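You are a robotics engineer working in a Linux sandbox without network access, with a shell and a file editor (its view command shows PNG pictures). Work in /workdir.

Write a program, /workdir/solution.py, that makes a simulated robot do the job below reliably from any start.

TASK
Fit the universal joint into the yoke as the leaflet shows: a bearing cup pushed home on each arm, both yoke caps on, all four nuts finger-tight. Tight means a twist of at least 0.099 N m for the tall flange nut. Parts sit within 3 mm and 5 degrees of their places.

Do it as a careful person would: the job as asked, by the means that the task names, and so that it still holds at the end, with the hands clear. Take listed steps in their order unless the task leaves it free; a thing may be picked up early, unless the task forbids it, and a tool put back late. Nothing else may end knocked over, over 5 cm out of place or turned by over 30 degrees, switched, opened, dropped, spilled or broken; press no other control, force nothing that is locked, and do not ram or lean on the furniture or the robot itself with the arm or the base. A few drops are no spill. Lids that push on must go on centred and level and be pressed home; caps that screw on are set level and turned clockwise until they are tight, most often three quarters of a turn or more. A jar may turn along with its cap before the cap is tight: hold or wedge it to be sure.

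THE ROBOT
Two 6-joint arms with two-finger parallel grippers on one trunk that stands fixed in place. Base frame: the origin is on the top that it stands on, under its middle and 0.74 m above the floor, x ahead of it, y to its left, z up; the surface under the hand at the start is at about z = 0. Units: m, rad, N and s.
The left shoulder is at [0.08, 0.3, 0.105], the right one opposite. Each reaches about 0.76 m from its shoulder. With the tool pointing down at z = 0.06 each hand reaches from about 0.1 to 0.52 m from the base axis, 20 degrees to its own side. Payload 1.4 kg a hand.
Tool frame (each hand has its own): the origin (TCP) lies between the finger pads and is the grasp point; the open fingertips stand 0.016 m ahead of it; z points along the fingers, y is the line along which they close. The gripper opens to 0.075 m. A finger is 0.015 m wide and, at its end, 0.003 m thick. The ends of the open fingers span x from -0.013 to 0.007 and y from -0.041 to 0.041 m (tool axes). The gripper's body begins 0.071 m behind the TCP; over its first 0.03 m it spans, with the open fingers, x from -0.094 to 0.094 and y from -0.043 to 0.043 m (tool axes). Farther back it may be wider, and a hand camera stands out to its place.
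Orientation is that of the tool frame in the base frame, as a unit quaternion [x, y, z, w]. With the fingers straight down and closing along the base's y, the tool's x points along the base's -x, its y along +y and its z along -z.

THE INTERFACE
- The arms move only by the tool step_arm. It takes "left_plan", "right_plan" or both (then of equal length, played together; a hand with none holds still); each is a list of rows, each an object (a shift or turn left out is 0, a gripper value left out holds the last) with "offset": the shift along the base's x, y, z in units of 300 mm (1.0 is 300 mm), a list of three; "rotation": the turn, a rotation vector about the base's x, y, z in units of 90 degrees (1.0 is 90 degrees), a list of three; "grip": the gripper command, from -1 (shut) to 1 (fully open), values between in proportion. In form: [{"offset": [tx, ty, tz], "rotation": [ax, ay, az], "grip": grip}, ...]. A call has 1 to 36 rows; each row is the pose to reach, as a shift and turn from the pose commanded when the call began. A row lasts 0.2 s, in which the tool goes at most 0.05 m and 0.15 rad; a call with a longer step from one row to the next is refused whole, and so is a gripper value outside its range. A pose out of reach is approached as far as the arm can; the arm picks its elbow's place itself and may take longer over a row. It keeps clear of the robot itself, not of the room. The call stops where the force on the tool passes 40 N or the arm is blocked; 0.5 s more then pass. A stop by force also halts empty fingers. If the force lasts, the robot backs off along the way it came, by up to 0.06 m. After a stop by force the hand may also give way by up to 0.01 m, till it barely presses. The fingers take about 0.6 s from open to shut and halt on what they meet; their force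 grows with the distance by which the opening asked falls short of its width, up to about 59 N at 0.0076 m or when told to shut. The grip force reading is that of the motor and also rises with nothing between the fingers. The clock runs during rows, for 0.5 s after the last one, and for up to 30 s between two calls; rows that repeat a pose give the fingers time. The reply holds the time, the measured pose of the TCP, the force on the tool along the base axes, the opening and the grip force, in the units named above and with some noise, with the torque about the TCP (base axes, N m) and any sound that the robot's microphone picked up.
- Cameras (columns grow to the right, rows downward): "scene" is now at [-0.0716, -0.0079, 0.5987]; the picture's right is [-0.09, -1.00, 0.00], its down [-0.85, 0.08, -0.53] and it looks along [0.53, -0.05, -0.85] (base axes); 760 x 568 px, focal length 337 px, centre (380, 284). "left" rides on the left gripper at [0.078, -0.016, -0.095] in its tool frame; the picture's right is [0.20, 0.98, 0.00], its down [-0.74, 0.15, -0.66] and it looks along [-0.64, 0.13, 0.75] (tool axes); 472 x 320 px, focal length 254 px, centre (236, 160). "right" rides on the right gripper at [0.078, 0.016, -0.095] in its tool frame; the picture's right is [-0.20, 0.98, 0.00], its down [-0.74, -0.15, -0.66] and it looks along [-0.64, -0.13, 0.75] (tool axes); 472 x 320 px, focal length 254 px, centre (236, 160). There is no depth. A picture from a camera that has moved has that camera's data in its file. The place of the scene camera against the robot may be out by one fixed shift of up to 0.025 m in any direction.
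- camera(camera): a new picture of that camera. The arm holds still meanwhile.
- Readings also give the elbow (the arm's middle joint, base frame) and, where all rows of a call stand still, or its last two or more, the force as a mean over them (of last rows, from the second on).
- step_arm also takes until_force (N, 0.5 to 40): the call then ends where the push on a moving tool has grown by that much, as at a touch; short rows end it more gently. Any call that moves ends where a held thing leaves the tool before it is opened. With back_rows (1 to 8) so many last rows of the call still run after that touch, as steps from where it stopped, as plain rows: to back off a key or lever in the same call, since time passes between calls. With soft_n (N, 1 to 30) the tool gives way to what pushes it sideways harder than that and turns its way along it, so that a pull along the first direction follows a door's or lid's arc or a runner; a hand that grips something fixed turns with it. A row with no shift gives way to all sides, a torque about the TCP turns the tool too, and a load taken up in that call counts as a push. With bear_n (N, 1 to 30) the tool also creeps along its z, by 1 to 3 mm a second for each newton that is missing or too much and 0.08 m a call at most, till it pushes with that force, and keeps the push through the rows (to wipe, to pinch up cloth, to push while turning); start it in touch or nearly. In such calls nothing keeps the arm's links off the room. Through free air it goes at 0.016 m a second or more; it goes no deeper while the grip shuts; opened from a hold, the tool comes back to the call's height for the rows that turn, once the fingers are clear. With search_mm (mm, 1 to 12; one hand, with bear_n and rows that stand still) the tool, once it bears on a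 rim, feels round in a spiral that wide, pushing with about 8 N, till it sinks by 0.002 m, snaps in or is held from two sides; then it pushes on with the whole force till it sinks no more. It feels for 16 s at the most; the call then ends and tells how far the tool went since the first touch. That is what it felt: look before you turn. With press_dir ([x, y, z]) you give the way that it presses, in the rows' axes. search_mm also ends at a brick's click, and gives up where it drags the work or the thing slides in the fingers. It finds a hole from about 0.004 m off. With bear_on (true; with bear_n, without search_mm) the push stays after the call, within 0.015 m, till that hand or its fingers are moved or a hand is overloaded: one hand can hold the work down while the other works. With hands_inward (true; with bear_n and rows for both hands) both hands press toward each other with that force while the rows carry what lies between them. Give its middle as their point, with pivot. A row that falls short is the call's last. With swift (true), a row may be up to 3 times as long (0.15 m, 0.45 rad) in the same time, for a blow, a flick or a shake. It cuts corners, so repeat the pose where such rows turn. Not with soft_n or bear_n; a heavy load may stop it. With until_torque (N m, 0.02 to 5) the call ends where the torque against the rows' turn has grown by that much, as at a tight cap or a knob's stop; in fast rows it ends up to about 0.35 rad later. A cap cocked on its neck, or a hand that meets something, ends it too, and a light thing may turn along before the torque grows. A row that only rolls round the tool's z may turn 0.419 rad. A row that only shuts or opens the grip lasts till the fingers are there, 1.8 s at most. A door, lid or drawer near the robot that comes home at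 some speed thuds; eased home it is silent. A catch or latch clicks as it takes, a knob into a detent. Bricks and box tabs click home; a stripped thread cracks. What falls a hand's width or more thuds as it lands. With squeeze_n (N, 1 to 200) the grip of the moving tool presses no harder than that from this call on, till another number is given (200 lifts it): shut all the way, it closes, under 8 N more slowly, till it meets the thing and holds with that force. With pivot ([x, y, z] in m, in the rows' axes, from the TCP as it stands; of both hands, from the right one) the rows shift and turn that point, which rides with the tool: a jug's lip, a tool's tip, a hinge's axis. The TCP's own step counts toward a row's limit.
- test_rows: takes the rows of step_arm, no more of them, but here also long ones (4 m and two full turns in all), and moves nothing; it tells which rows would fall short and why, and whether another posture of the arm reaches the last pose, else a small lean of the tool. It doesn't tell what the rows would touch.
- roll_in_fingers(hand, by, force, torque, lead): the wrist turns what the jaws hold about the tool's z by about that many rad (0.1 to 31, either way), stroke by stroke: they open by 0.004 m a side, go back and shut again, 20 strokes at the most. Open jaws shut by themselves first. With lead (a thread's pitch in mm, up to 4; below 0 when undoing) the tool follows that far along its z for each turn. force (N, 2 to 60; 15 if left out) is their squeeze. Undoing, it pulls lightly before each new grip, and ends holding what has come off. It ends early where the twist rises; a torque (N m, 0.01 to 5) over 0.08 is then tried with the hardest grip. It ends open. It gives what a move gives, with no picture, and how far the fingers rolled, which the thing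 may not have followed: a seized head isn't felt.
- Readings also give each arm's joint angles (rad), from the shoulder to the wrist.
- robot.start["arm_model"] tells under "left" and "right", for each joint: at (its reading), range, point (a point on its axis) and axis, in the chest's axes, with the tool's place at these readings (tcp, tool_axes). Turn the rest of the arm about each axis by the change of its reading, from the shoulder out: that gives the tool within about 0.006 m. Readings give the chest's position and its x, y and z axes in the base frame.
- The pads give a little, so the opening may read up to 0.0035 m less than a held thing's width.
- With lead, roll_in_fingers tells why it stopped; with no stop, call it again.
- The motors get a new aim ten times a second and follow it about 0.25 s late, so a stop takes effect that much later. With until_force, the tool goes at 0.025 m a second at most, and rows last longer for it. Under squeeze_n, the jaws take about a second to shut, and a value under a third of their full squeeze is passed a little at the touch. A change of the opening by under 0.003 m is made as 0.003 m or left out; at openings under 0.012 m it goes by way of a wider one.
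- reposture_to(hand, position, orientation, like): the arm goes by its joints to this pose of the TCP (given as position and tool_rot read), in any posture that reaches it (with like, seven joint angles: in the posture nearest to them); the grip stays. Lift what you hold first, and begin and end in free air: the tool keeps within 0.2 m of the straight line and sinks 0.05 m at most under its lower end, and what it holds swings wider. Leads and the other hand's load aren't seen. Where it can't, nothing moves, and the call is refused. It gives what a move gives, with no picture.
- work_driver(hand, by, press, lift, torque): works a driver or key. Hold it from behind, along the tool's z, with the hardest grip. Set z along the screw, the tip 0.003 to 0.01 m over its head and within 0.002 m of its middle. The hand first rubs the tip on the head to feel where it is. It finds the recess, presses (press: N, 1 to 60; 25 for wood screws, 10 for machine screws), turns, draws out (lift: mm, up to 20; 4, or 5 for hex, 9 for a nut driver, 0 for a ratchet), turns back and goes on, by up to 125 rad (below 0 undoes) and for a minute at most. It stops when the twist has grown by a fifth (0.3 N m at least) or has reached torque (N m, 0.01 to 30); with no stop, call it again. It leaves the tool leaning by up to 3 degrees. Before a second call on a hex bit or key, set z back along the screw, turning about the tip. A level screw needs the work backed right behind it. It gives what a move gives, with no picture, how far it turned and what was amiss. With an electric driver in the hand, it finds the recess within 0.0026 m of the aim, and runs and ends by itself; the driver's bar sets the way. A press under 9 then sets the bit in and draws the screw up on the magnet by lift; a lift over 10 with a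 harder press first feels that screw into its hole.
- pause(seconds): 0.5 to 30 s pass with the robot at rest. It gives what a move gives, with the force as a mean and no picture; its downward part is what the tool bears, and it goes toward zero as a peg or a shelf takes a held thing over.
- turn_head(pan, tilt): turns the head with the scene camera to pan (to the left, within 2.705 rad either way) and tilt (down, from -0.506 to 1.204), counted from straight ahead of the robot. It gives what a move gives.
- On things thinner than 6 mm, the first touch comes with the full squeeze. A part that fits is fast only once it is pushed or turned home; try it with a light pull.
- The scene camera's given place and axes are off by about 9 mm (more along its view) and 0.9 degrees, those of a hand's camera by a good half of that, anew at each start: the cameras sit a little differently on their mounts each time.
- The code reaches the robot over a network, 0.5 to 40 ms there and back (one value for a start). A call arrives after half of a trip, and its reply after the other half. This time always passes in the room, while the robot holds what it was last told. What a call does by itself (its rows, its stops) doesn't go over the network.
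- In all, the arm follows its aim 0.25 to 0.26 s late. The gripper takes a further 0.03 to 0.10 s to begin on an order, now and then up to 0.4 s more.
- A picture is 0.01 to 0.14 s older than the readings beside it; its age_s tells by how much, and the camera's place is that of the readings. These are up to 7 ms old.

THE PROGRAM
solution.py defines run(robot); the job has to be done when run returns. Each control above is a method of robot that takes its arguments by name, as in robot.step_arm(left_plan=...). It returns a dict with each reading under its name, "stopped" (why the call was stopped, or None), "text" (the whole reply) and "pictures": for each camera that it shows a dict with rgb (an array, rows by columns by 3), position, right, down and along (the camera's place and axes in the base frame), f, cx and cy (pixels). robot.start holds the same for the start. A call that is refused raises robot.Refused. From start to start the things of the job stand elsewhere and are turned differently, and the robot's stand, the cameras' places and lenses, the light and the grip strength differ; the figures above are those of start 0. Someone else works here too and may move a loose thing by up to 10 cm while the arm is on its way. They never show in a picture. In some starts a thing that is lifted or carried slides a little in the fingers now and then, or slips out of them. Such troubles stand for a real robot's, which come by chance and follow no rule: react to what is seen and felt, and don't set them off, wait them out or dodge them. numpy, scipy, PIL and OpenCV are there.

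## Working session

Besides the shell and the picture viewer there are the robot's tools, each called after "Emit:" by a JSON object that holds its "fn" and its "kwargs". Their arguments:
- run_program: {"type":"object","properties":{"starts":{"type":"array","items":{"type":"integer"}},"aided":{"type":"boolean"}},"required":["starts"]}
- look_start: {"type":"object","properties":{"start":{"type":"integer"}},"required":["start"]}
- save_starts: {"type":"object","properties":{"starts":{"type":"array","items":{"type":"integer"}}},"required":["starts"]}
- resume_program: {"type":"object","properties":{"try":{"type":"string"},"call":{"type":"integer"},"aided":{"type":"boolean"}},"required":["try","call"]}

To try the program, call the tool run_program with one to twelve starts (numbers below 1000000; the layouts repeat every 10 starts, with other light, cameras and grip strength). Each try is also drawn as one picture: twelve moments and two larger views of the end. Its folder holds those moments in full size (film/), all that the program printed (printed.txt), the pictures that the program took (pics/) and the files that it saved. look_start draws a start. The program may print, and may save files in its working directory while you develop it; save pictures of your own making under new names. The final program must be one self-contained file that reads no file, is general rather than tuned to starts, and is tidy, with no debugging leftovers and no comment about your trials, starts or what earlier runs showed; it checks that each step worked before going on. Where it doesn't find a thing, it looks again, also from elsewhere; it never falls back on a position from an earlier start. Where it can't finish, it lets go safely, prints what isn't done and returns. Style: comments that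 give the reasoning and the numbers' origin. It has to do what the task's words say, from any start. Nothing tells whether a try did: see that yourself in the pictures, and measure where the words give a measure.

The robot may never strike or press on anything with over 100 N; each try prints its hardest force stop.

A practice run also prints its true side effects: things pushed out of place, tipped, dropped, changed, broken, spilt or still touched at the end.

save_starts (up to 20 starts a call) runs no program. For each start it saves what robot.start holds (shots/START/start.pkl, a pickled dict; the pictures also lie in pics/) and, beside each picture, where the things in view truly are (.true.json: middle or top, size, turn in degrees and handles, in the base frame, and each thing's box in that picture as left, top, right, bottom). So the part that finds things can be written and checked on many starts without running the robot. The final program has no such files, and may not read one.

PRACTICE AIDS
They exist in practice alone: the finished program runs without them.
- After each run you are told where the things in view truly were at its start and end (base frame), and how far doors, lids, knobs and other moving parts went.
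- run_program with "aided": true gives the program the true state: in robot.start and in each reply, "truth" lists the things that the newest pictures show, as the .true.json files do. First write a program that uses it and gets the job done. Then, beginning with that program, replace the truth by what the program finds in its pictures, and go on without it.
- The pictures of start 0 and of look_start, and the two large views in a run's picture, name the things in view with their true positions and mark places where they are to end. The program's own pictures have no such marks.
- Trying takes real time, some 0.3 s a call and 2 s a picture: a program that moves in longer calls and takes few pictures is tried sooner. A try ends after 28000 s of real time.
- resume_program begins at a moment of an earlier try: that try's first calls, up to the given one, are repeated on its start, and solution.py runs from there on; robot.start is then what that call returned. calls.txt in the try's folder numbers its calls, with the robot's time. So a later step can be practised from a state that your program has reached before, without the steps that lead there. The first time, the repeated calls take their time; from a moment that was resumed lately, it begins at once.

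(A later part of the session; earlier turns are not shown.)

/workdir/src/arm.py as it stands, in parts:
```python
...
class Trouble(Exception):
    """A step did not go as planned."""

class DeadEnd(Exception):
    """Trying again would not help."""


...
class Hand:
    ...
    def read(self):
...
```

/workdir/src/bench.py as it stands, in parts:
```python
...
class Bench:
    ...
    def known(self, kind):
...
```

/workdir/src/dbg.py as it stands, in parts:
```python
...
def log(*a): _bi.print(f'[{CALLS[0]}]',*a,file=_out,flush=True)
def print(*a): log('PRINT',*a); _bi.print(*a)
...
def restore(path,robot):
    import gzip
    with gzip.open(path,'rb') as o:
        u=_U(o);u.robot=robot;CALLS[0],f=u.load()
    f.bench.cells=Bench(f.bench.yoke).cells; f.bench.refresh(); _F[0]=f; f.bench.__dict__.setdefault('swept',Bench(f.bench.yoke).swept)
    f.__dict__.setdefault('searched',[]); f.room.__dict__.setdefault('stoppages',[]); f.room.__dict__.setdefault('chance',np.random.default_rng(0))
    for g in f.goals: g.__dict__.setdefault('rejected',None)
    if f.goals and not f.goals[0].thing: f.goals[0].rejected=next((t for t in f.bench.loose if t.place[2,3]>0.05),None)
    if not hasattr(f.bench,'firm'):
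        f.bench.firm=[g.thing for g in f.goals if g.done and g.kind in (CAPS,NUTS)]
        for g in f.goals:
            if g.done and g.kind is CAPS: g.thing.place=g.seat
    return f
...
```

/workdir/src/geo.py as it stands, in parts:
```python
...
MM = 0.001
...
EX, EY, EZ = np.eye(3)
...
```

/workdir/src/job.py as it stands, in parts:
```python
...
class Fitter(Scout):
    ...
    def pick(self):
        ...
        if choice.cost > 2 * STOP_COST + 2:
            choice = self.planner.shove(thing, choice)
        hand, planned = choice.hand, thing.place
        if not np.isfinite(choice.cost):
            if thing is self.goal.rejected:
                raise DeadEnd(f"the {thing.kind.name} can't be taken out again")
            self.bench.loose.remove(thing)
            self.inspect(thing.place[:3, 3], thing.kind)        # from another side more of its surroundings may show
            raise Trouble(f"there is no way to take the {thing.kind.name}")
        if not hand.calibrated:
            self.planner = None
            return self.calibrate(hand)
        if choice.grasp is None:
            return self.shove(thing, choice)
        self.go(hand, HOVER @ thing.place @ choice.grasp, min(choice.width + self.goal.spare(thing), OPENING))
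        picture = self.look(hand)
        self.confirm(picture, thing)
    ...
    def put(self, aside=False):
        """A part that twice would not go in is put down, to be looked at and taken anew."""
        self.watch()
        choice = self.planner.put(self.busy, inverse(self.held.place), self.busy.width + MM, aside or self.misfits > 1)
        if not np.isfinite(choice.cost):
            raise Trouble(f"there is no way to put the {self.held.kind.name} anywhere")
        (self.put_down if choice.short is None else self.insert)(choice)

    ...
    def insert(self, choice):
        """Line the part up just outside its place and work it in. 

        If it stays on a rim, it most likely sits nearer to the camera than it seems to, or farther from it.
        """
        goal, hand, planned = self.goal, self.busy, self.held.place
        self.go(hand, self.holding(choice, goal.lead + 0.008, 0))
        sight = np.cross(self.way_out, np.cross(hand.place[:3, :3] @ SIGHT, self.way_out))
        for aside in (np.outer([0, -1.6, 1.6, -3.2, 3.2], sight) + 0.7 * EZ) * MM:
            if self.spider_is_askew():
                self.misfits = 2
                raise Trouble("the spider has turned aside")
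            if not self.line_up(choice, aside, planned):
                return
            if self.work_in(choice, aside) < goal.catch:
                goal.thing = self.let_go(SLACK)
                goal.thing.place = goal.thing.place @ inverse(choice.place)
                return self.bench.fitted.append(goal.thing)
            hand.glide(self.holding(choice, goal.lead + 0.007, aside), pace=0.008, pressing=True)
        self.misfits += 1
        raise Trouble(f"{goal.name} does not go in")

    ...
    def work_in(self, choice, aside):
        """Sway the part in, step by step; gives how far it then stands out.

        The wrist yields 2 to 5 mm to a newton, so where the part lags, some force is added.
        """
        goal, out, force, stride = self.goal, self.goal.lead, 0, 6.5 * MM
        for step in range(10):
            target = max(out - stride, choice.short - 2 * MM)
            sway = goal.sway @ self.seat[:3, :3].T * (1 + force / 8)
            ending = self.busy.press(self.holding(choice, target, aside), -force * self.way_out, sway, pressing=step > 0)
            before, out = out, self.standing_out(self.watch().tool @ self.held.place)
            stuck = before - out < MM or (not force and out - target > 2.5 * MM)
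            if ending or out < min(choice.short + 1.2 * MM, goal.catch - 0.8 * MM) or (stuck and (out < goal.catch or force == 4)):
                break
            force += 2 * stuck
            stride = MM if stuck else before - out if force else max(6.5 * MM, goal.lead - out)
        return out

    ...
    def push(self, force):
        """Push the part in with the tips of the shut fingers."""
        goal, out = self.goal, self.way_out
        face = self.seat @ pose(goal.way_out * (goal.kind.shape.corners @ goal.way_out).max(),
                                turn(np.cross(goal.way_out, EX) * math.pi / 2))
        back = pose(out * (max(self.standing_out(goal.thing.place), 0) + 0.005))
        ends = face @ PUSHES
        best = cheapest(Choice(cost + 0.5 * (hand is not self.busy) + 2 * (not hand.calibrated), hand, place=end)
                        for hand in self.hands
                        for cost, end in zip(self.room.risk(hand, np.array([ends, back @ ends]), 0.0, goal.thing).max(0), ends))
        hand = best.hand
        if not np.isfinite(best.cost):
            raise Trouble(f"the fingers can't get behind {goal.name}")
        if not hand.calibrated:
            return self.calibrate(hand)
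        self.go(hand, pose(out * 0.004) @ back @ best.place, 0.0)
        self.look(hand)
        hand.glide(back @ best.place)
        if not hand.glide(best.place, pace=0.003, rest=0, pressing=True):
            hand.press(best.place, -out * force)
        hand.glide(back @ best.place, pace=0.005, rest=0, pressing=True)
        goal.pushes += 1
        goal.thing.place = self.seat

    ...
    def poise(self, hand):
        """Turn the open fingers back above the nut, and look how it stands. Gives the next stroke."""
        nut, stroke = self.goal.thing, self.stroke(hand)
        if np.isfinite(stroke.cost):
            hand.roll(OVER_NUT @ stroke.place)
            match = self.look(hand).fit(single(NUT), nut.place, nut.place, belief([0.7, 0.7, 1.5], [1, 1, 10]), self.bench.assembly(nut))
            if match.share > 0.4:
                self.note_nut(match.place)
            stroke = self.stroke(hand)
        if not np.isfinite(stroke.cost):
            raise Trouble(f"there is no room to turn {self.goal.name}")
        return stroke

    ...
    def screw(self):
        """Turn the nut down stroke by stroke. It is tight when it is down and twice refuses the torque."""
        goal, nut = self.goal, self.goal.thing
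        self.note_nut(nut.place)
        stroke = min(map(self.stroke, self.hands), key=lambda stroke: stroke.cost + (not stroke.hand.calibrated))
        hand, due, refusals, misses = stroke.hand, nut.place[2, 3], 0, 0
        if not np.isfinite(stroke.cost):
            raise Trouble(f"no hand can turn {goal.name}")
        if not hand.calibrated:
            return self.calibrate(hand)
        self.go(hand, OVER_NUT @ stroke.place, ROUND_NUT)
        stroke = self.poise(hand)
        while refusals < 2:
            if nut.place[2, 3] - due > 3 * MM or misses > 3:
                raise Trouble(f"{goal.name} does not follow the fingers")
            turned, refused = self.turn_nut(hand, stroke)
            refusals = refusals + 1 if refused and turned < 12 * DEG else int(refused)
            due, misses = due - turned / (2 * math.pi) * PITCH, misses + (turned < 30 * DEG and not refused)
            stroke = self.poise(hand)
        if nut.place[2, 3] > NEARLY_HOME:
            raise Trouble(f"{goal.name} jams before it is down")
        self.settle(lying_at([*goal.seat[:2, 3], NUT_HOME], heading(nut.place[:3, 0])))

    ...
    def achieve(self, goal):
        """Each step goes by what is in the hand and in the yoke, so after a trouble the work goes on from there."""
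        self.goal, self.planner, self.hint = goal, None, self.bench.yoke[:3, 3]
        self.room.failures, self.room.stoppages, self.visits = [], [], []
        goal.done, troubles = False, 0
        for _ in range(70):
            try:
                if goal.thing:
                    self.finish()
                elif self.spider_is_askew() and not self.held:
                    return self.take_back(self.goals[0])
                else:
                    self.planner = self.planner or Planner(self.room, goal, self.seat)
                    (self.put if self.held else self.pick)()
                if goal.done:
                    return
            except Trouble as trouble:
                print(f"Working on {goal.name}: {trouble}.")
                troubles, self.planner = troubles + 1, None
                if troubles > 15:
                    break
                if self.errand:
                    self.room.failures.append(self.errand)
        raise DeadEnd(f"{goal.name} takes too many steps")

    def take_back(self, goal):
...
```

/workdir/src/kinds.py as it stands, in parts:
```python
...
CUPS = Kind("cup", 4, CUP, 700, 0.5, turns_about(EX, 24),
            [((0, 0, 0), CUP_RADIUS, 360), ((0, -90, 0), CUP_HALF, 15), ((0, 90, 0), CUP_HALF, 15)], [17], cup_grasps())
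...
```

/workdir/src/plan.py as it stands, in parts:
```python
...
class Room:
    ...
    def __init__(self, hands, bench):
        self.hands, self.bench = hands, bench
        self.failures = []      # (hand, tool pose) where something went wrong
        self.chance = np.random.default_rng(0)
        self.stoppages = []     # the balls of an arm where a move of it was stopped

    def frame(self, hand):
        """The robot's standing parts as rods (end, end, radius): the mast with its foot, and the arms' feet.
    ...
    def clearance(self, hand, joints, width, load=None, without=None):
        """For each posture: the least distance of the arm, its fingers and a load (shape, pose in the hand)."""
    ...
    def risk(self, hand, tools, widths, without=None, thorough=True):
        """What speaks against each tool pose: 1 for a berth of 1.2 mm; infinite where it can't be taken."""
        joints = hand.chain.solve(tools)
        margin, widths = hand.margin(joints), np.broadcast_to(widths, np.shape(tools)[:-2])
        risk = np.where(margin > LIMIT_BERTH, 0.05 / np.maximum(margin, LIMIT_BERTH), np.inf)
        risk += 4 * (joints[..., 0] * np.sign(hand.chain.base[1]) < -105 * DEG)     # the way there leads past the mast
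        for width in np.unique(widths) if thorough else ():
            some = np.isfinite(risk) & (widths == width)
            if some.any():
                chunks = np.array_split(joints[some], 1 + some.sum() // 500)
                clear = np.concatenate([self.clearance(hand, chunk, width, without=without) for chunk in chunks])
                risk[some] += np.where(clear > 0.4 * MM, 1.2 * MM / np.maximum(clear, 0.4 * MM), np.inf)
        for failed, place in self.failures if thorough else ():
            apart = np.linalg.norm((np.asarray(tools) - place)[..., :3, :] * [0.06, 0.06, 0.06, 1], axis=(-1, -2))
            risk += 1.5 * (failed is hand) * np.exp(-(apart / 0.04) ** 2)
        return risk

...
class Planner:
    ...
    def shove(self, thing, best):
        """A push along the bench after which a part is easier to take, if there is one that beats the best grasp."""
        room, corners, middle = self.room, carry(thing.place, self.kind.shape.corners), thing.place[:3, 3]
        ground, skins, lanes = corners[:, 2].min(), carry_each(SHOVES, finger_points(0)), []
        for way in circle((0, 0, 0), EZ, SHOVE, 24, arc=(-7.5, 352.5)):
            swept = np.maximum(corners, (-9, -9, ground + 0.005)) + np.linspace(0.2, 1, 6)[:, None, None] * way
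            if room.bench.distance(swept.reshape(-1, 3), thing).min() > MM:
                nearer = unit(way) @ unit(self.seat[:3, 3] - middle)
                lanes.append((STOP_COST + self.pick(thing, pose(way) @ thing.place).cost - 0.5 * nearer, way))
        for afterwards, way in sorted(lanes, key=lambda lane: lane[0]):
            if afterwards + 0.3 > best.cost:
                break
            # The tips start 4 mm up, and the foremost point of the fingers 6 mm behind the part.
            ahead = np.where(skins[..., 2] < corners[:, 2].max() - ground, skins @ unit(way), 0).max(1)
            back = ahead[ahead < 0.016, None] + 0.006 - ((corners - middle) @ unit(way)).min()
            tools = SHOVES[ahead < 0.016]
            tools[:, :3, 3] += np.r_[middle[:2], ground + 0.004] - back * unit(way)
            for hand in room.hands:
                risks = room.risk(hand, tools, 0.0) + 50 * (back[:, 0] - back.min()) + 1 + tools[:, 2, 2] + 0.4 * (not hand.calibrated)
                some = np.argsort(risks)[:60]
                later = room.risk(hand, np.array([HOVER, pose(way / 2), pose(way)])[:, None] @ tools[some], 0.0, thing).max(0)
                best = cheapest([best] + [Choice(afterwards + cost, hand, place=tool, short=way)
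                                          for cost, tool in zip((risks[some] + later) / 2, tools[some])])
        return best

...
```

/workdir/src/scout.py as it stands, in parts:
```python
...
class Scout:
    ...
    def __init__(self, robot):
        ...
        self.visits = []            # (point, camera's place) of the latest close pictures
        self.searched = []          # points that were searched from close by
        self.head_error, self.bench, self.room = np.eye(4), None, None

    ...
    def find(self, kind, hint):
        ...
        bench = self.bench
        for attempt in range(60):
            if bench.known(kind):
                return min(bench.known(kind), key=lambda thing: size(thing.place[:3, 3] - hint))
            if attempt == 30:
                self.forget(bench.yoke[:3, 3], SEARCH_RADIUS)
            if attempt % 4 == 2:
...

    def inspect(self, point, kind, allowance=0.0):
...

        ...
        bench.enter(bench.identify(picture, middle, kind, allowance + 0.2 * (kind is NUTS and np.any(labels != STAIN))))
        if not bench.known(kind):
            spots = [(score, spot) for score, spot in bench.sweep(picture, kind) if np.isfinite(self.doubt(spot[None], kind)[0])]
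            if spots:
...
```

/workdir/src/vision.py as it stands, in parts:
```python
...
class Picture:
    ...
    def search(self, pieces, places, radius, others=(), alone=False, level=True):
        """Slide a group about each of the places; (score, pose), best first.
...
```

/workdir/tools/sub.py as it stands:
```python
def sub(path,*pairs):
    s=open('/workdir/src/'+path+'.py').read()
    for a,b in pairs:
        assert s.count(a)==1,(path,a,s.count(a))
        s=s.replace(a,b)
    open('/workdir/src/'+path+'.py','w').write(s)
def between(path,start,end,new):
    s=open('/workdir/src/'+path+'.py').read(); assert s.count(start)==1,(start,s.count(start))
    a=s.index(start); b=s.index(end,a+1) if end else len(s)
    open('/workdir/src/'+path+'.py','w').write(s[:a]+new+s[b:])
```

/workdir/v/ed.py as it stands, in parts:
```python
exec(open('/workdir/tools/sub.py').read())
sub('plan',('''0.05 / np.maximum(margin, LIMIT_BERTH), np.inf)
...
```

View /workdir/v/a.png

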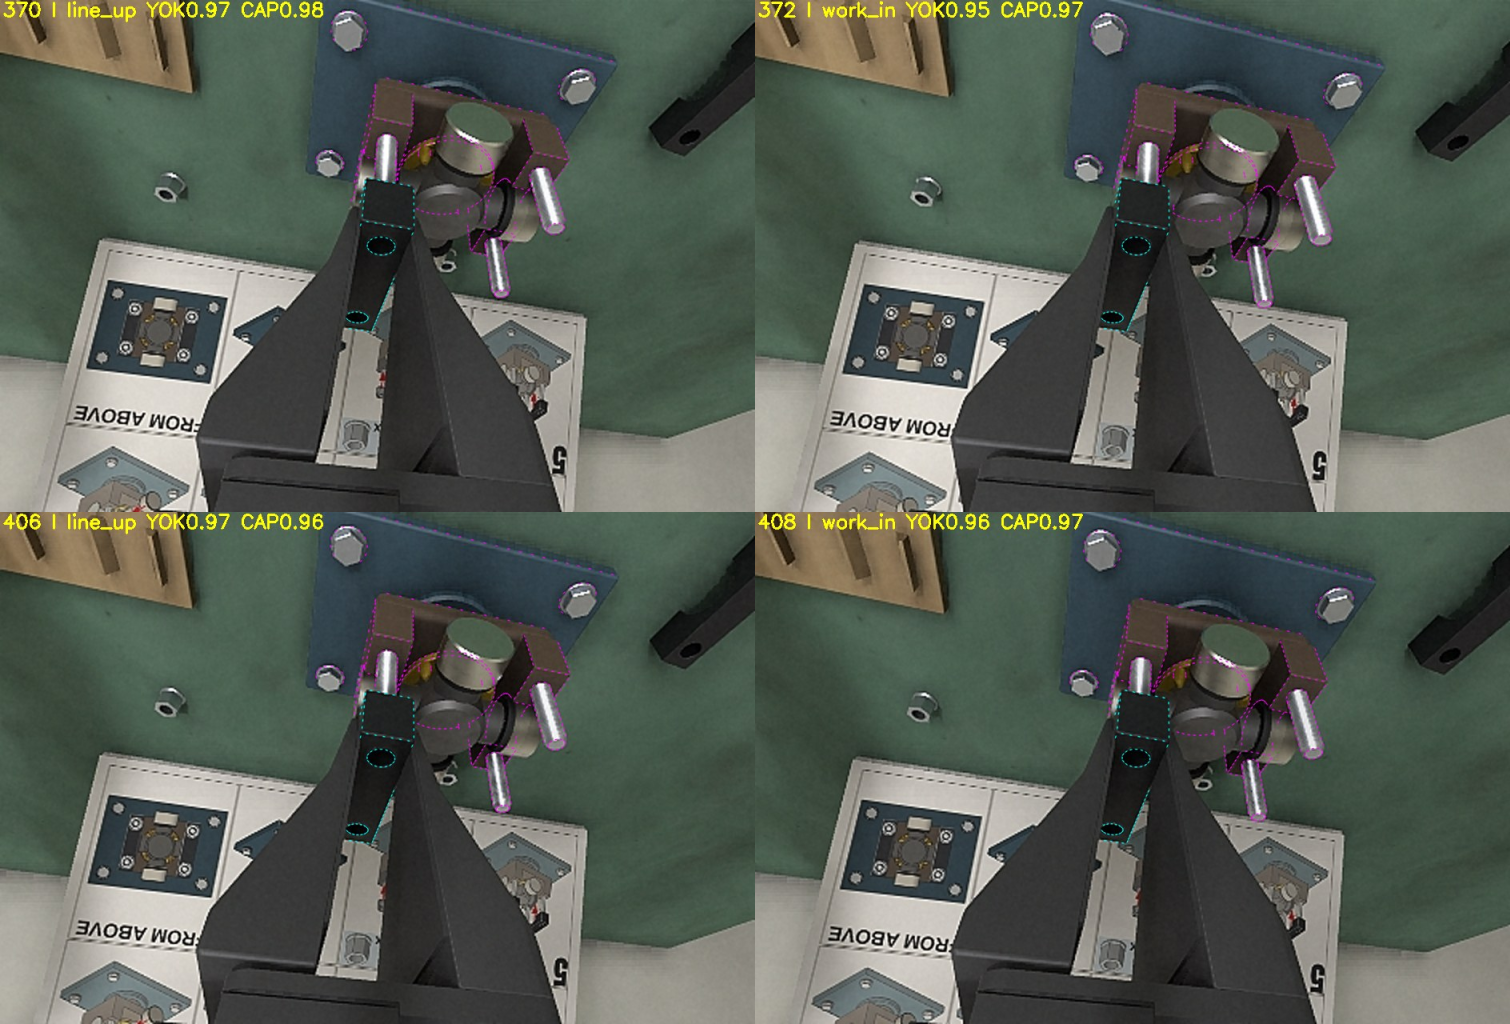

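```bash
cd /workdir && cat > tools/t91.py <<'E'
# work_in attempts: outcome, and lateral offsets at the steps
import re,glob,sys,collections,numpy as np
S=collections.defaultdict(lambda:[0,0,0,0])
for d in sorted(sum((glob.glob(f'runs/{int(r):03d}_*') for r in sys.argv[1].split(',')),[])):
    goal=None; cur=None
    for l in open(d+'/log.txt'):
        if '> achieve' in l: goal=re.search(r'achieve the (.*) t=',l).group(1); kind=next(k for k in ('spider','saddle','free','cap','nut') if k in goal); n=0
        if '> work_in' in l: cur=[l.split(']')[0][1:],re.findall(r'\[[^\[]*\]',l)[-1],[]]
        elif cur and 'watch' in l and 'off seat' in l: cur[2].append(re.search(r'off seat\[(.*?)\]',l).group(1))
        elif cur and '< work_in' in l:
            out=float(l.split()[-1])*1e3; ok=out<{'spider':2,'saddle':10,'free':8,'cap':12,'nut':2.5}[kind]
            S[kind][0]+=1; S[kind][1]+=ok; S[kind][2]+=n==0; S[kind][3]+=n==0 and ok; n+=1
            if not ok and kind in sys.argv[2:]: print(d[5:],kind,n,cur[0],cur[1],' | '.join(cur[2]))
            cur=None
for k,v in S.items(): print(k,'all %d ok %d; first %d ok %d'%tuple(v))
E
python3 tools/t91.py 43,44,47 cap nut spider saddle free | cut -c1-210
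```

```text
043_start18 saddle 1 89 [0.0 0.0 0.7] -17.3 0.8 0.2 | -17.4 0.4 -0.3 | -17.2 -0.3 0.8
043_start18 nut 1 586 [0.0 0.0 0.7] 2.3 1.4 8.3 | -0.1 -0.3 3.5 | 0.6 0.8 1.7 | -0.3 -0.3 2.8 | -0.3 -0.1 2.6
043_start18 nut 2 606 [0.2 -0.1 0.7] -0.2 -0.2 2.8 | -0.3 -0.3 2.8 | -0.3 -0.1 2.8 | -0.3 0.0 2.7
043_start22 nut 1 735 [0.0 0.0 0.7] -0.5 1.2 5.3 | -0.6 1.1 5.3 | -0.8 0.9 5.1
043_start37 cap 1 566 [0.0 0.0 0.7] -1.1 -3.0 30.8 | -0.3 -2.8 30.7 | 2.1 -2.2 30.9 | 2.4 -2.1 30.9
044_start30 saddle 1 95 [0.0 0.0 0.7] -17.3 -3.4 -0.1 | -17.3 -1.1 -0.2 | -16.3 -0.2 1.7 | -16.2 0.2 -0.5
044_start31 saddle 1 120 [0.0 0.0 0.7] -14.1 0.2 0.6 | -12.3 0.4 1.9 | -11.2 0.4 2.3 | -11.4 0.4 1.9 | -10.9 0.5 2.5
044_start31 saddle 2 142 [0.0 0.0 1.6] -14.3 -0.1 1.3 | -12.0 0.1 0.6 | -11.3 0.2 0.7 | -11.3 0.2 0.8
044_start31 saddle 3 162 [-0.0 -0.0 -0.2] -18.6 2.4 1.4 | -10.4 -0.1 1.3 | -10.8 0.3 3.0 | -10.5 0.4 3.1
044_start31 saddle 4 182 [0.0 0.0 2.4] -13.8 0.0 1.1 | -11.6 0.0 1.1 | -10.3 0.3 2.8 | -10.8 0.2 2.6 | -10.1 0.3 3.2
044_start31 saddle 5 204 [-0.0 -0.0 -1.0] -18.6 1.0 -2.1 | -10.5 0.0 -0.5 | -11.7 0.3 0.2 | -11.0 0.2 0.4
044_start31 saddle 6 222 [0.0 0.0 0.7] -15.0 -0.0 3.1 | -12.3 0.2 2.0 | -10.4 0.3 3.1 | -10.7 0.3 3.5 | -10.2 0.3 3.7
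044_start34 saddle 1 131 [0.0 0.0 0.7] -16.5 -0.6 0.8 | -11.7 0.2 1.2 | -11.6 -0.1 3.5 | -10.5 0.1 4.2 | -10.8 -0.0 4.4
044_start34 saddle 2 153 [-0.0 -0.0 1.6] -15.3 -0.5 1.1 | -13.2 -0.3 1.6 | -10.9 -0.0 3.3 | -11.0 -0.0 3.6 | -10.6 0.1 3.8
044_start34 saddle 3 175 [0.0 0.0 -0.2] -13.7 0.1 -0.8 | -12.9 -0.2 0.3 | -12.6 -0.2 -0.2 | -12.5 -0.2 -0.0
044_start34 saddle 4 193 [-0.0 -0.0 2.4] -15.8 -1.2 3.7 | -15.8 -1.8 5.4 | -16.1 1.4 5.0 | -16.1 1.4 4.1
044_start34 saddle 5 211 [0.0 0.0 -1.0] -12.8 0.3 -0.2 | -13.5 -0.6 0.3 | -12.6 -0.2 0.2 | -12.3 -0.3 1.3
044_start34 saddle 6 233 [0.0 0.0 0.7] -14.3 0.6 0.4 | -13.2 -0.3 1.2 | -12.3 -0.3 1.2 | -11.9 -0.3 1.6
044_start34 saddle 7 253 [0.0 0.0 1.6] -13.8 0.3 0.1 | -13.3 -0.4 0.6 | -10.9 0.2 2.6 | -11.6 -0.1 2.4 | -11.0 -0.0 2.7
044_start34 saddle 8 275 [-0.0 -0.0 -0.2] -14.1 -0.7 0.1 | -13.2 -0.5 -0.1 | -12.4 -0.4 -0.0 | -12.6 -0.4 0.0
044_start34 saddle 9 295 [0.0 0.0 2.5] -13.9 -0.3 0.1 | -12.6 -0.1 0.8 | -11.2 0.1 2.3 | -11.5 0.3 2.0 | -11.0 0.1 2.5
044_start34 saddle 10 315 [-0.0 -0.0 -1.1] -19.2 -2.6 -0.1 | -12.3 0.5 -0.4 | -12.7 -0.5 0.6 | -12.2 -0.3 0.6
044_start34 nut 1 693 [0.0 0.0 0.7] -1.5 0.4 4.3 | -0.3 0.5 4.6 | -2.1 1.9 4.4
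044_start34 nut 1 1127 [0.0 0.0 0.7] 1.9 -0.2 4.2 | 2.0 0.1 4.2 | 1.9 0.1 4.2
044_start34 nut 2 1143 [0.8 -0.5 0.7] 0.8 2.2 4.4 | 0.8 2.3 4.4 | 0.8 2.3 4.5
044_start35 cap 1 356 [0.0 0.0 0.7] 0.6 -3.0 30.7 | 0.5 -2.8 30.7 | 0.5 -2.4 30.7 | 0.4 -2.4 30.7
044_start39 saddle 1 173 [0.0 0.0 0.7] -15.5 0.7 0.9 | -14.5 0.7 1.3 | -13.2 -0.3 1.1 | -13.0 -0.0 1.2 | -13.0 0.0 1.5
044_start39 saddle 2 191 [-0.0 -0.0 1.6] -15.2 0.4 2.7 | -15.5 -0.2 2.8 | -15.6 -0.4 2.4 | -15.7 -0.5 2.0
044_start39 saddle 3 209 [0.0 0.0 -0.2] -14.8 0.0 -0.1 | -13.6 0.6 0.5 | -13.3 0.4 0.4 | -13.0 0.3 0.4
044_start39 saddle 4 227 [-0.0 -0.0 2.5] -15.0 0.7 2.5 | -14.8 0.7 3.2 | -15.0 0.4 2.3 | -15.2 0.3 2.3
044_start39 saddle 5 247 [0.0 0.0 -1.1] -14.0 -0.0 0.8 | -13.8 0.6 1.1 | -13.4 0.4 0.4 | -13.1 0.0 1.2
044_start39 free 1 420 [0.0 0.0 0.7] -15.9 -1.0 2.3 | -15.6 -0.6 2.8 | -16.1 1.7 2.8 | -15.9 1.6 2.2
044_start39 nut 1 920 [0.0 0.0 0.7] -1.1 -1.4 5.6 | -1.0 -1.3 5.6 | -0.9 -1.2 5.5
044_start39 nut 2 934 [-1.0 -0.6 0.7] 0.5 0.4 5.5 | 0.6 0.2 5.6 | 0.6 0.2 5.6
044_start39 nut 3 950 [1.0 0.6 0.7] -0.9 2.7 5.5 | -1.0 2.7 5.6 | -1.0 2.6 5.6
044_start42 saddle 1 110 [0.0 0.0 0.7] -17.2 2.5 -2.4 | -17.1 1.3 0.0 | -17.1 0.2 -0.6
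044_start42 cap 1 438 [0.0 0.0 0.7] -1.6 -0.4 30.3 | -1.3 0.1 29.7 | -0.0 -0.3 29.9 | 0.6 -1.0 29.1
044_start42 cap 2 454 [-1.2 -0.0 0.7] -1.1 2.3 29.8 | -0.3 1.8 29.7 | 1.4 2.2 29.7 | 0.9 0.1 29.0
044_start43 cap 1 426 [0.0 0.0 0.7] 3.3 -0.0 30.4 | 3.5 0.1 30.6 | 4.0 -0.0 30.5 | 3.9 0.1 30.7
044_start47 saddle 1 121 [0.0 0.0 0.7] -16.0 -0.5 1.2 | -13.7 -0.1 2.2 | -11.7 0.2 2.1 | -11.7 0.0 2.9 | -11.3 -0.2 3.5
044_start47 saddle 2 143 [-0.0 0.0 1.6] -15.6 -0.8 3.0 | -15.2 -1.0 3.9 | -15.4 -0.1 2.8 | -15.5 0.1 2.6
044_start47 saddle 3 159 [0.0 -0.0 -0.2] -19.5 -1.3 2.4 | -12.7 0.2 0.1 | -12.6 -0.0 2.6 | -11.5 -0.1 3.0 | -11.6 -0.2 3.6
044_start47 saddle 4 181 [-0.0 0.0 2.5] -14.0 -0.2 0.7 | -12.6 -0.1 2.1 | -11.4 0.1 3.0 | -11.7 -0.0 2.6 | -11.4 -0.1 3.1
044_start47 saddle 5 203 [0.0 -0.0 -1.1] -13.3 -0.2 -0.4 | -13.4 -0.7 0.4 | -12.6 -0.0 0.5 | -12.7 -0.3 0.8
044_start47 saddle 6 221 [0.0 0.0 0.7] -14.9 -0.8 1.7 | -13.3 -0.4 1.5 | -11.3 -0.2 2.9 | -11.3 -0.1 3.4 | -10.8 -0.2 3.9
044_start47 saddle 7 239 [0.0 -0.0 1.6] -15.8 -0.6 1.9 | -15.3 -1.1 3.9 | -15.6 0.6 4.2 | -15.7 0.6 3.2
044_start47 saddle 8 255 [-0.0 0.0 -0.2] -14.0 0.0 0.5 | -12.9 -0.2 1.2 | -11.5 -0.1 2.5 | -11.4 -0.1 2.9 | -11.0 -0.5 3.5
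044_start47 saddle 9 277 [0.0 -0.0 2.4] -13.1 0.5 -0.3 | -13.0 -0.3 1.5 | -11.4 0.1 1.7 | -11.8 0.0 1.9 | -11.5 0.0 2.1
044_start47 saddle 10 297 [-0.0 0.0 -1.0] -18.7 -1.4 0.5 | -12.0 -0.0 -0.5 | -12.7 -0.6 1.4 | -12.1 -0.5 1.9
044_start48 nut 1 851 [0.0 0.0 0.7] 0.1 1.7 5.1 | -0.3 2.0 5.2 | -0.5 2.1 5.1
047_start50 saddle 1 92 [0.0 0.0 0.7] -16.6 -1.1 -0.7 | -16.4 -0.5 0.1 | -15.3 -0.3 2.1 | -15.7 -0.1 1.0
047_start50 cap 1 381 [0.0 0.0 0.7] -0.9 -1.4 30.1 | -1.3 -1.3 30.0 | -1.4 -1.1 30.0 | -1.0 -1.1 30.2
047_start50 cap 2 399 [-0.7 -0.7 0.7] -1.1 -0.2 30.1 | -1.2 -0.4 29.9 | -1.2 -0.2 29.9 | -0.8 -0.2 30.0
047_start51 nut 1 912 [0.0 0.0 0.7] -1.3 2.2 4.8 | -1.4 0.8 4.5 | -0.8 0.1 4.7
047_start52 saddle 1 117 [0.0 0.0 0.7] -17.5 2.5 -1.4 | -17.4 1.1 0.1 | -17.3 0.2 0.1
047_start52 saddle 2 131 [-0.0 -0.0 1.3] -17.5 2.2 0.5 | -17.5 0.6 1.6 | -18.6 0.4 1.5
047_start52 nut 1 503 [0.0 0.0 0.7] 3.3 -0.3 7.8 | -0.3 0.4 5.6 | 0.1 0.5 3.1 | 0.4 0.8 3.0 | 0.1 0.6 3.0
047_start54 cap 1 354 [0.0 0.0 0.7] 1.5 -2.2 32.0 | 0.6 -2.0 30.7 | 0.8 -3.4 30.8 | 0.5 -2.8 30.6
047_start54 cap 2 370 [-1.2 -0.0 0.7] -0.5 -2.6 30.7 | -0.5 -2.5 30.7 | -0.3 -2.4 30.5 | 0.5 -1.8 30.6
047_start54 cap 3 386 [1.2 0.0 0.7] 3.2 -0.2 30.8 | 3.1 -0.2 30.9 | 3.1 -0.3 30.8 | 3.0 -0.4 30.9
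047_start54 cap 4 406 [-2.4 -0.0 0.7] -2.4 -0.4 30.5 | -2.4 -0.3 30.5 | -2.4 -0.4 30.5 | -2.5 -0.4 30.5
047_start54 cap 5 426 [2.4 0.0 0.7] 2.2 -3.3 30.6 | 2.2 -3.1 30.7 | 2.3 -3.1 30.5 | 2.2 -3.1 30.4
047_start54 cap 6 444 [0.0 0.0 0.7] 2.7 0.2 30.6 | 2.6 0.1 30.7 | 2.3 -0.3 30.7 | 2.1 -0.4 30.7
047_start54 cap 7 462 [-1.2 -0.0 0.7] -1.1 -1.2 30.5 | -1.2 -1.2 30.5 | -1.1 -1.3 30.4 | -0.9 -1.1 30.3
047_start54 cap 8 480 [1.2 0.0 0.7] 4.1 -0.3 31.0 | 4.0 -0.3 31.0 | 3.9 -0.6 31.2 | 3.8 -0.6 30.9
047_start54 cap 9 496 [-2.4 -0.0 0.7] -1.9 -2.7 31.8 | -3.0 -2.8 31.1 | -2.5 -2.0 30.8
047_start54 cap 10 512 [2.4 0.0 0.7] 3.5 -1.6 33.0 | 2.6 0.0 32.4 | 2.7 -0.5 32.4
047_start55 saddle 1 92 [0.0 0.0 0.7] -18.3 0.4 -0.9 | -18.2 0.6 -0.7 | -18.3 0.4 -0.7
047_start55 saddle 2 110 [-0.0 -0.0 0.8] -18.3 3.0 -0.2 | -18.5 2.7 -0.7 | -18.5 1.8 0.7
047_start55 cap 1 376 [0.0 0.0 0.7] -0.3 -2.4 30.7 | -0.4 -1.9 30.9 | -0.2 -1.7 30.7 | -0.3 -1.8 30.8
047_start55 cap 2 396 [-1.2 -0.0 0.7] -0.9 -0.8 30.4 | -1.2 -0.8 30.6 | -0.9 -0.7 30.4 | -0.1 -0.7 29.7
047_start55 nut 1 643 [0.0 0.0 0.7] 1.1 2.6 5.5 | -1.0 3.4 5.5 | -1.4 2.6 5.5
047_start56 cap 1 407 [0.0 0.0 0.7] -0.9 -0.6 32.7 | -0.4 1.3 32.9 | -1.4 3.3 31.2 | 0.0 2.9 30.1 | 0.2 2.6 30.1
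047_start56 cap 2 429 [0.0 1.3 0.7] 1.4 1.2 31.1 | -1.2 1.6 31.4 | -1.8 4.5 30.4
047_start56 cap 3 443 [-0.0 -1.3 0.7] 0.5 -2.1 32.5 | -0.3 -0.7 33.1 | -0.6 1.5 31.5 | -0.9 2.1 30.1 | -0.0 -0.5 29.3
047_start56 cap 4 465 [0.0 2.7 0.7] -0.4 1.5 30.0 | -0.2 1.2 30.2 | -0.2 0.9 30.1 | -0.2 1.2 30.2
047_start56 nut 1 664 [0.0 0.0 0.7] 0.5 2.1 5.3 | -0.1 2.0 5.3 | -0.2 1.6 5.4
047_start57 cap 1 413 [0.0 0.0 0.7] 1.9 -1.5 31.4 | 1.7 -1.4 31.5 | 1.9 -1.3 31.2
047_start58 cap 1 385 [0.0 0.0 0.7] -0.9 -0.4 32.0 | -0.6 0.5 33.4 | -0.5 1.9 32.6
047_start59 free 1 262 [0.0 0.0 0.7] -16.3 -1.5 1.1 | -16.2 1.5 1.5 | -16.1 1.7 1.0
047_start59 cap 1 420 [0.0 0.0 0.7] 1.0 -0.4 31.4 | -2.0 -0.1 31.0 | -4.6 -0.2 28.4 | -3.7 -0.9 28.4
047_start59 nut 1 519 [0.0 0.0 0.7] 1.0 1.6 5.8 | 0.6 1.1 6.0 | 0.4 1.1 5.9
047_start59 nut 1 669 [0.0 0.0 0.7] -1.0 1.8 4.7 | -1.3 1.8 5.0 | -1.3 1.8 5.0
047_start59 nut 1 808 [0.0 0.0 0.7] -1.9 -0.8 5.7 | -2.0 -0.8 5.8 | -1.8 -0.9 5.8
spider all 24 ok 24; first 24 ok 24
saddle all 87 ok 48; first 48 ok 38
free all 48 ok 46; first 46 ok 44
cap all 70 ok 44; first 44 ok 33
nut all 105 ok 88; first 88 ok 75
```

```bash
cd /workdir && cp -r src old/src047 && cat > v/e.py <<'E'
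exec(open('/workdir/tools/sub.py').read())
sub('arm',('''class DeadEnd(Exception):''','''class NoRoom(Trouble):
    """A step was not begun, since no pose for it keeps clear of all things."""


class DeadEnd(Exception):'''))
sub('plan',('''        self.failures = []      # (hand, tool pose) where something went wrong
        self.chance = np.random.default_rng(0)
        self.stoppages = []     # the balls of an arm where a move of it was stopped
''','''        self.failures = []      # (hand, tool pose) where something went wrong
        self.stoppages = []     # the balls of an arm where a move of it was stopped
        self.leeway = 0.0       # by how much a pose may brush things; the wrist is soft, and yields to a light touch
        self.chance = np.random.default_rng(0)
'''),
('''clear = np.concatenate([self.clearance(hand, chunk, width, without=without) for chunk in chunks])''',
 '''clear = np.concatenate([self.clearance(hand, chunk, width, without=without) for chunk in chunks]) + self.leeway'''),
('''thing).min() > MM:''','''thing).min() + room.leeway > MM:'''))
sub('scout',('''        self.searched = []          # points that were searched from close by''','''        self.searched = []          # points that were searched in vain from close by'''),
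('''        if not bench.known(kind):
            shown = bench''','''        if bench.known(kind):
            self.searched.pop()
        else:
            shown = bench'''))
sub('job',('''raise Trouble(f"there is no way to take''','''raise NoRoom(f"there is no way to take'''),
('''raise Trouble(f"there is no way to put''','''raise NoRoom(f"there is no way to put'''),
('''raise Trouble(f"the fingers can't get behind''','''raise NoRoom(f"the fingers can't get behind'''),
('''raise Trouble(f"there is no room to turn''','''raise NoRoom(f"there is no room to turn'''),
('''raise Trouble(f"no hand can turn''','''raise NoRoom(f"no hand can turn'''),
('''        """Line the part up just outside its place and work it in. 

        If it stays on a rim, it most likely sits nearer to the camera than it seems to, or farther from it.
''','''        """Line the part up just outside its place and work it in.

        If it stays on a rim, it most likely sits nearer to the camera than it seems to, or farther from it;
        a cup most of all, since it has no corners.
'''),
('''        for aside in (np.outer([0, -1.6, 1.6, -3.2, 3.2], sight) + 0.7 * EZ) * MM:''',
 '''        for aside in (np.outer([0, -1, 1, -2, 2], sight) * (1.6 if goal.kind is CUPS else 0.9) + 0.7 * EZ) * MM:'''),
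('''        The wrist yields 2 to 5 mm to a newton, so where the part lags, some force is added.
''','''        The wrist yields 2 to 5 mm to a newton, so where the part lags, some force is added. A part that
        comes down on a stud stays where it first touches, so it is to get there without swaying.
'''),
('''* (1 + force / 8)
''','''* (1 + force / 8) * (step > 0 or goal.kind is CUPS)
'''),
('''        """Each step goes by what is in the hand and in the yoke, so after a trouble the work goes on from there."""
''','''        """Each step goes by what is in the hand and in the yoke, so after a trouble the work goes on from there.

        Where there is no room, or the work drags on beyond the usual dozen steps, ever closer poses are put up with.
        """
'''),
('''        goal.done, troubles = False, 0
        for _ in range(70):
            try:
''','''        goal.done, troubles, cramped = False, 0, 0
        for step in range(70):
            self.room.leeway = min(0.6 * cramped + 0.05 * max(step - 12, 0), 3) * MM
            try:
'''),
('''                troubles, self.planner = troubles + 1, None
                if troubles > 15:
                    break
                if self.errand:
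''','''                troubles, self.planner = troubles + 1, None
                if troubles > 15:
                    break
                if isinstance(trouble, NoRoom):
                    cramped += 1
                elif self.errand:
'''))
E
python3 v/e.py; sed -i "s/f.__dict__.setdefault('searched',\[\]);/f.__dict__.setdefault('searched',[]); f.room.__dict__.setdefault('leeway',0.0);/" src/dbg.py tools/lib.py; cat tools/mk.sh; cat src/geo.py; sed -n 120,190p src/parts.py
```

```text
#!/bin/bash
# mk.sh a.py b.py ... -> solution.py
cat "$@" > /workdir/solution.py; python3 -m py_compile /workdir/solution.py
import copy
import itertools
import math

import cv2
import numpy as np
from scipy import ndimage
from scipy.optimize import least_squares
from scipy.sparse.csgraph import dijkstra
from scipy.spatial import ConvexHull
from scipy.spatial.transform import Rotation

MM = 0.001
DEG = math.pi / 180
EX, EY, EZ = np.eye(3)


# ---------------------------------------------------------------- poses (4 x 4)

def turn(vector):
    return Rotation.from_rotvec(np.array(vector, float)).as_matrix()


def turn_vector(matrix):
    return Rotation.from_matrix(matrix).as_rotvec()


def pose(place=(0, 0, 0), axes=None):
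    T = np.eye(4)
    T[:3, 3] = place
    if axes is not None:
        T[:3, :3] = axes
    return T


def spin(vector):
    return pose(axes=turn(vector))


def lying_at(place, yaw):
    return pose(place, turn(yaw * EZ))


def inverse(T):
    return pose(-T[:3, :3].T @ T[:3, 3], T[:3, :3].T)


def carry(T, points):
    return np.asarray(points, float) @ T[:3, :3].T + T[:3, 3]


def carry_each(poses, points):
    return np.asarray(points, float) @ poses[..., :3, :3].swapaxes(-1, -2) + poses[..., None, :3, 3]


def gap(A, B):
    """Shift and turn (six numbers, outer axes) that take pose A to pose B."""
    return np.r_[B[:3, 3] - A[:3, 3], turn_vector(B[:3, :3] @ A[:3, :3].T)]


def nudged(T, step):
    """The pose whose gap from T is step."""
    return pose(T[:3, 3] + step[:3], turn(step[3:]) @ T[:3, :3])


def size(vector):
    return float(np.linalg.norm(vector))


def unit(vectors):
    vectors = np.asarray(vectors, float)
    return vectors / (np.linalg.norm(vectors, axis=-1, keepdims=True) + 1e-12)


def wrap(angle, period=2 * math.pi):
    return (angle + period / 2) % period - period / 2


def heading(vector):
    return math.atan2(vector[1], vector[0])


def circle(centre, axis, radius, count, arc=(0, 360)):
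    """Points round an axis. Round a level axis the arc from 0 to 180 degrees is the lower half."""
    u = unit(np.cross(axis, EZ if abs(unit(axis)[2]) < 0.9 else EY))
    angles = (arc[0] + (np.arange(count)[:, None] + 0.5) / count * (arc[1] - arc[0])) * DEG
    return np.add(centre, radius * (np.cos(angles) * u + np.sin(angles) * np.cross(unit(axis), u)))


def grid(*axes):
    return np.array(list(itertools.product(*axes)), float)


def segment_distance(points, a, b):
    along = np.clip(((points - a) * (b - a)).sum(-1, keepdims=True) / (((b - a) ** 2).sum(-1, keepdims=True) + 1e-12), 0, 1)
    return np.linalg.norm(points - a - along * (b - a), axis=-1)


def belief(shift_mm, turn_deg, axes=np.eye(3)):
    """How firmly a pose is known (inverse covariance), from its spreads along and about the axes."""
    spreads = np.r_[np.ones(3) * shift_mm * MM, np.ones(3) * turn_deg * DEG]
    both = np.kron(np.eye(2), axes)
    return both @ np.diag(spreads ** -2.0) @ both.T


# ---------------------------------------------------------------- shapes

class Shape:
    """A part as a camera sees it: edges to look for, convex pieces that hide things. Given in mm."""

    def __init__(self):
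        self.points, self.tangents = np.zeros((0, 3)), np.zeros((0, 3))
        self.weights, self.radii = np.zeros(0), np.zeros(0)
        self.pieces = []        # the corners and the face planes of each
        self.planes, self.first_plane, self.corners = np.zeros((0, 4)), [], np.zeros((0, 3))
        self.reach = 0.0
        self.spots, self.spot_colours = np.zeros((0, 3)), []

    def _edge(self, points, tangents, weight, radius=0.0):
        count = len(points)
        self.points = np.vstack([self.points, np.asarray(points) * MM])
        self.tangents = np.vstack([self.tangents, np.broadcast_to(unit(tangents), (count, 3))])
        self.weights = np.r_[self.weights, np.full(count, weight)]
        self.radii = np.r_[self.radii, np.full(count, radius * MM)]

    def line(self, a, b, count, weight=1.0, radius=0.0):
        a, b = np.array(a, float), np.array(b, float)
        self._edge(a + np.outer((np.arange(count) + 0.7) / (count + 0.4), b - a), b - a, weight, radius)

    def ring(self, centre, axis, radius, count, weight=1.0, arc=(0, 360)):
        points = circle(centre, axis, radius, count, arc)
        self._edge(points, np.cross(axis, points - centre), weight)

    def flanks(self, a, b, radius, count, weight=1.0):
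        """The two outlines of a cylinder; they move round it with the eye."""
        for side in (1, -1):
            self.line(a, b, count, weight, side * radius)

    def paint(self, colour, spots):
        """Points of the surface that have a telling colour."""
        self.spots = np.vstack([self.spots, np.array(spots, float) * MM])
        self.spot_colours += [colour] * len(spots)

    def solid(self, corners):
        corners = np.array(corners, float) * MM
        planes = np.unique(ConvexHull(corners).equations.round(7), axis=0)
        self.pieces.append((corners, planes))
        self.first_plane.append(len(self.planes))
        self.planes, self.corners = np.vstack([self.planes, planes]), np.vstack([self.corners, corners])
        self.reach = np.linalg.norm(self.corners, axis=1).max()

    def block(self, xs, ys, zs):
        self.solid(grid(xs, ys, zs))

    def rod(self, a, b, radius, end_radius=None, sides=12):
        axis = np.subtract(b, a)
        self.solid(np.vstack([circle(a, axis, radius, sides), circle(b, axis, end_radius or radius, sides)]))

    def outline(self, eye):
        """Edge points as seen from the eye (in the part's frame)."""
        to_eye = eye - self.points
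        to_eye -= self.tangents * (to_eye * self.tangents).sum(1, keepdims=True)
        sine = np.clip(np.abs(self.radii) / (np.linalg.norm(to_eye, axis=1) + 1e-9), 0, 1)[:, None]
        to_eye, radii = unit(to_eye), self.radii[:, None]
        return self.points + radii * np.sqrt(1 - sine ** 2) * np.cross(self.tangents, to_eye) + np.abs(radii) * sine * to_eye

    def hides(self, eye, points, margin):
        """Which points are behind or in a piece, grown by the margin, as seen from the eye."""
        if not len(points):
            return np.zeros(0, bool)
        depth = (points @ self.planes[:, :3].T + self.planes[:, 3] - margin).astype(np.float32)
        slope = ((eye - points) @ self.planes[:, :3].T).astype(np.float32)
        with np.errstate(divide="ignore", invalid="ignore"):
            crossing = -depth / slope
        enter = np.maximum.reduceat(np.where(slope < 0, crossing, 0), self.first_plane, axis=1)
        leave = np.minimum.reduceat(np.where(slope >= 0, crossing, 1), self.first_plane, axis=1)
        return (np.maximum(enter, 0) < np.minimum(leave, 1)).any(1)

    def distance(self, points):
        """A lower bound of each point's distance from the part, below 0 inside it."""
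        points = np.ascontiguousarray(points.T, np.float32)
        nearest = np.full(points.shape[1], np.inf, np.float32)
        for corners, planes in self.pieces:
            low, high = (limit.astype(np.float32)[:, None] for limit in (corners.min(0), corners.max(0)))
            distance = np.sqrt((np.maximum(np.maximum(low - points, points - high), 0) ** 2).sum(0))
            close = np.flatnonzero(distance <= np.maximum(nearest, 0))       # only there do the faces matter
            faces = (planes[:, :3].astype(np.float32) @ points[:, close] + planes[:, 3:].astype(np.float32)).max(0)
            distance[close] = np.where(distance[close] > 0, np.maximum(distance[close], faces), faces)
            nearest = np.minimum(nearest, distance)
        return nearest
    s.ring(-h * EZ, EZ, 4, 20)
    s.ring((0.7 - h) * EZ, EZ, 8.2, 28)
    for a, b in zip(corners, corners[1:]):
        s.line(a + h * EZ, b + h * EZ, 4)
        s.line(a + (2.2 - h) * EZ, b + (2.2 - h) * EZ, 4, 0.7)
        s.line(a + (2.2 - h) * EZ, a + h * EZ, 4, 0.8)
        s.paint("grey", [(a + b) / 2 + z * EZ for z in (-1, 3)])
    for z in (-h, h):
        s.paint("grey", circle(z * EZ, EZ, 5.4, 12))
        s.paint("dull", circle(z * EZ, EZ, 1.8, 8))
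    return s


# A finger's sections from the tip back: z, front x, back x, inner face's y, outer face's y.
FINGER_SECTIONS = ((14.8, 5.9, -4.8, 0.1, 2.8), (4.8, 6.1, -14.3, 0.1, 4.6), (-5.2, 6, -23, 0.4, 6.3),
                   (-18.2, 6.5, -34.7, 1.2, 9.4), (-33.2, 6.5, -48.4, 2.2, 16), (-49.2, 6.4, -62.6, 3.1, 22.6))


def finger_shape(side):
    """One finger in the tool's frame, as it stands when the gripper is shut."""
    s = Shape()
    sections = [np.array([(front, side * inner, z), (front, side * outer, z), (back, side * inner, z),
                          (back, side * (0.4 * inner + 0.6 * outer), z)])
                for z, front, back, inner, outer in FINGER_SECTIONS]
    s.line(sections[0][0], sections[0][1], 2, 2)
    s.line(sections[0][0], sections[0][2], 4)
    for a, b in zip(sections, sections[1:]):
        s.solid(np.vstack([a, b]))
        s.line(a[1], b[1], 7)
        s.line(a[2], b[2], 7)
        s.paint("dull", [(a + b).mean(0) / 2 * [0, 1, 1] + 6.6 * EX])
    s.block((-94, 7), (side * 3, side * 25), (-72, -49))
    return s


def finger_skin():
    """Points on the finger at +y, close enough together that no stud fits between them.

    It is taken as a plain wedge, a little fuller than it looks.
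    """
    points = []
    for z in (16, 12, 7, 1, -5, -11, -17, -24, -32, -40, -48):
        back, outer = np.interp(z, (-48, 12.5, 16), (-62, -7, -7)), np.interp(z, (-48, 16), (22, 2.6))
        points += list(np.linspace((7, outer, z), (back, outer, z), 2 + int((7 - back) / 7)))
        points += [(x, y, z) for x in (7, back) for y in np.linspace(0, outer, 2 + int(outer / 7))[:-1]]
    return np.array(points) * MM


def cradle_shape():
    """The rails that a cup lies between on the parts board, in the cup's frame; as wide as the open fingers."""
    s = Shape()
    s.block((-13, 13), (-23, 23), (-22, -6.5))
    return s


def leaflet_shape():
    """The leaflet on its stand, as a wedge. It faces -y; the origin is under its middle."""
    s = Shape()
    s.solid([(x, y, z) for x in (-210, 210) for y, z in ((-96, 0), (40, 265), (60, 265), (96, 0))])
    return s


CRADLE, LEAFLET, FINGER_SKIN = cradle_shape(), leaflet_shape(), finger_skin()
YOKE, SPIDER, CUP, CAP, NUT = yoke_shape(), spider_shape(), cup_shape(), cap_shape(), nut_shape()
FINGERS = {side: finger_shape(side) for side in (1, -1)}
```

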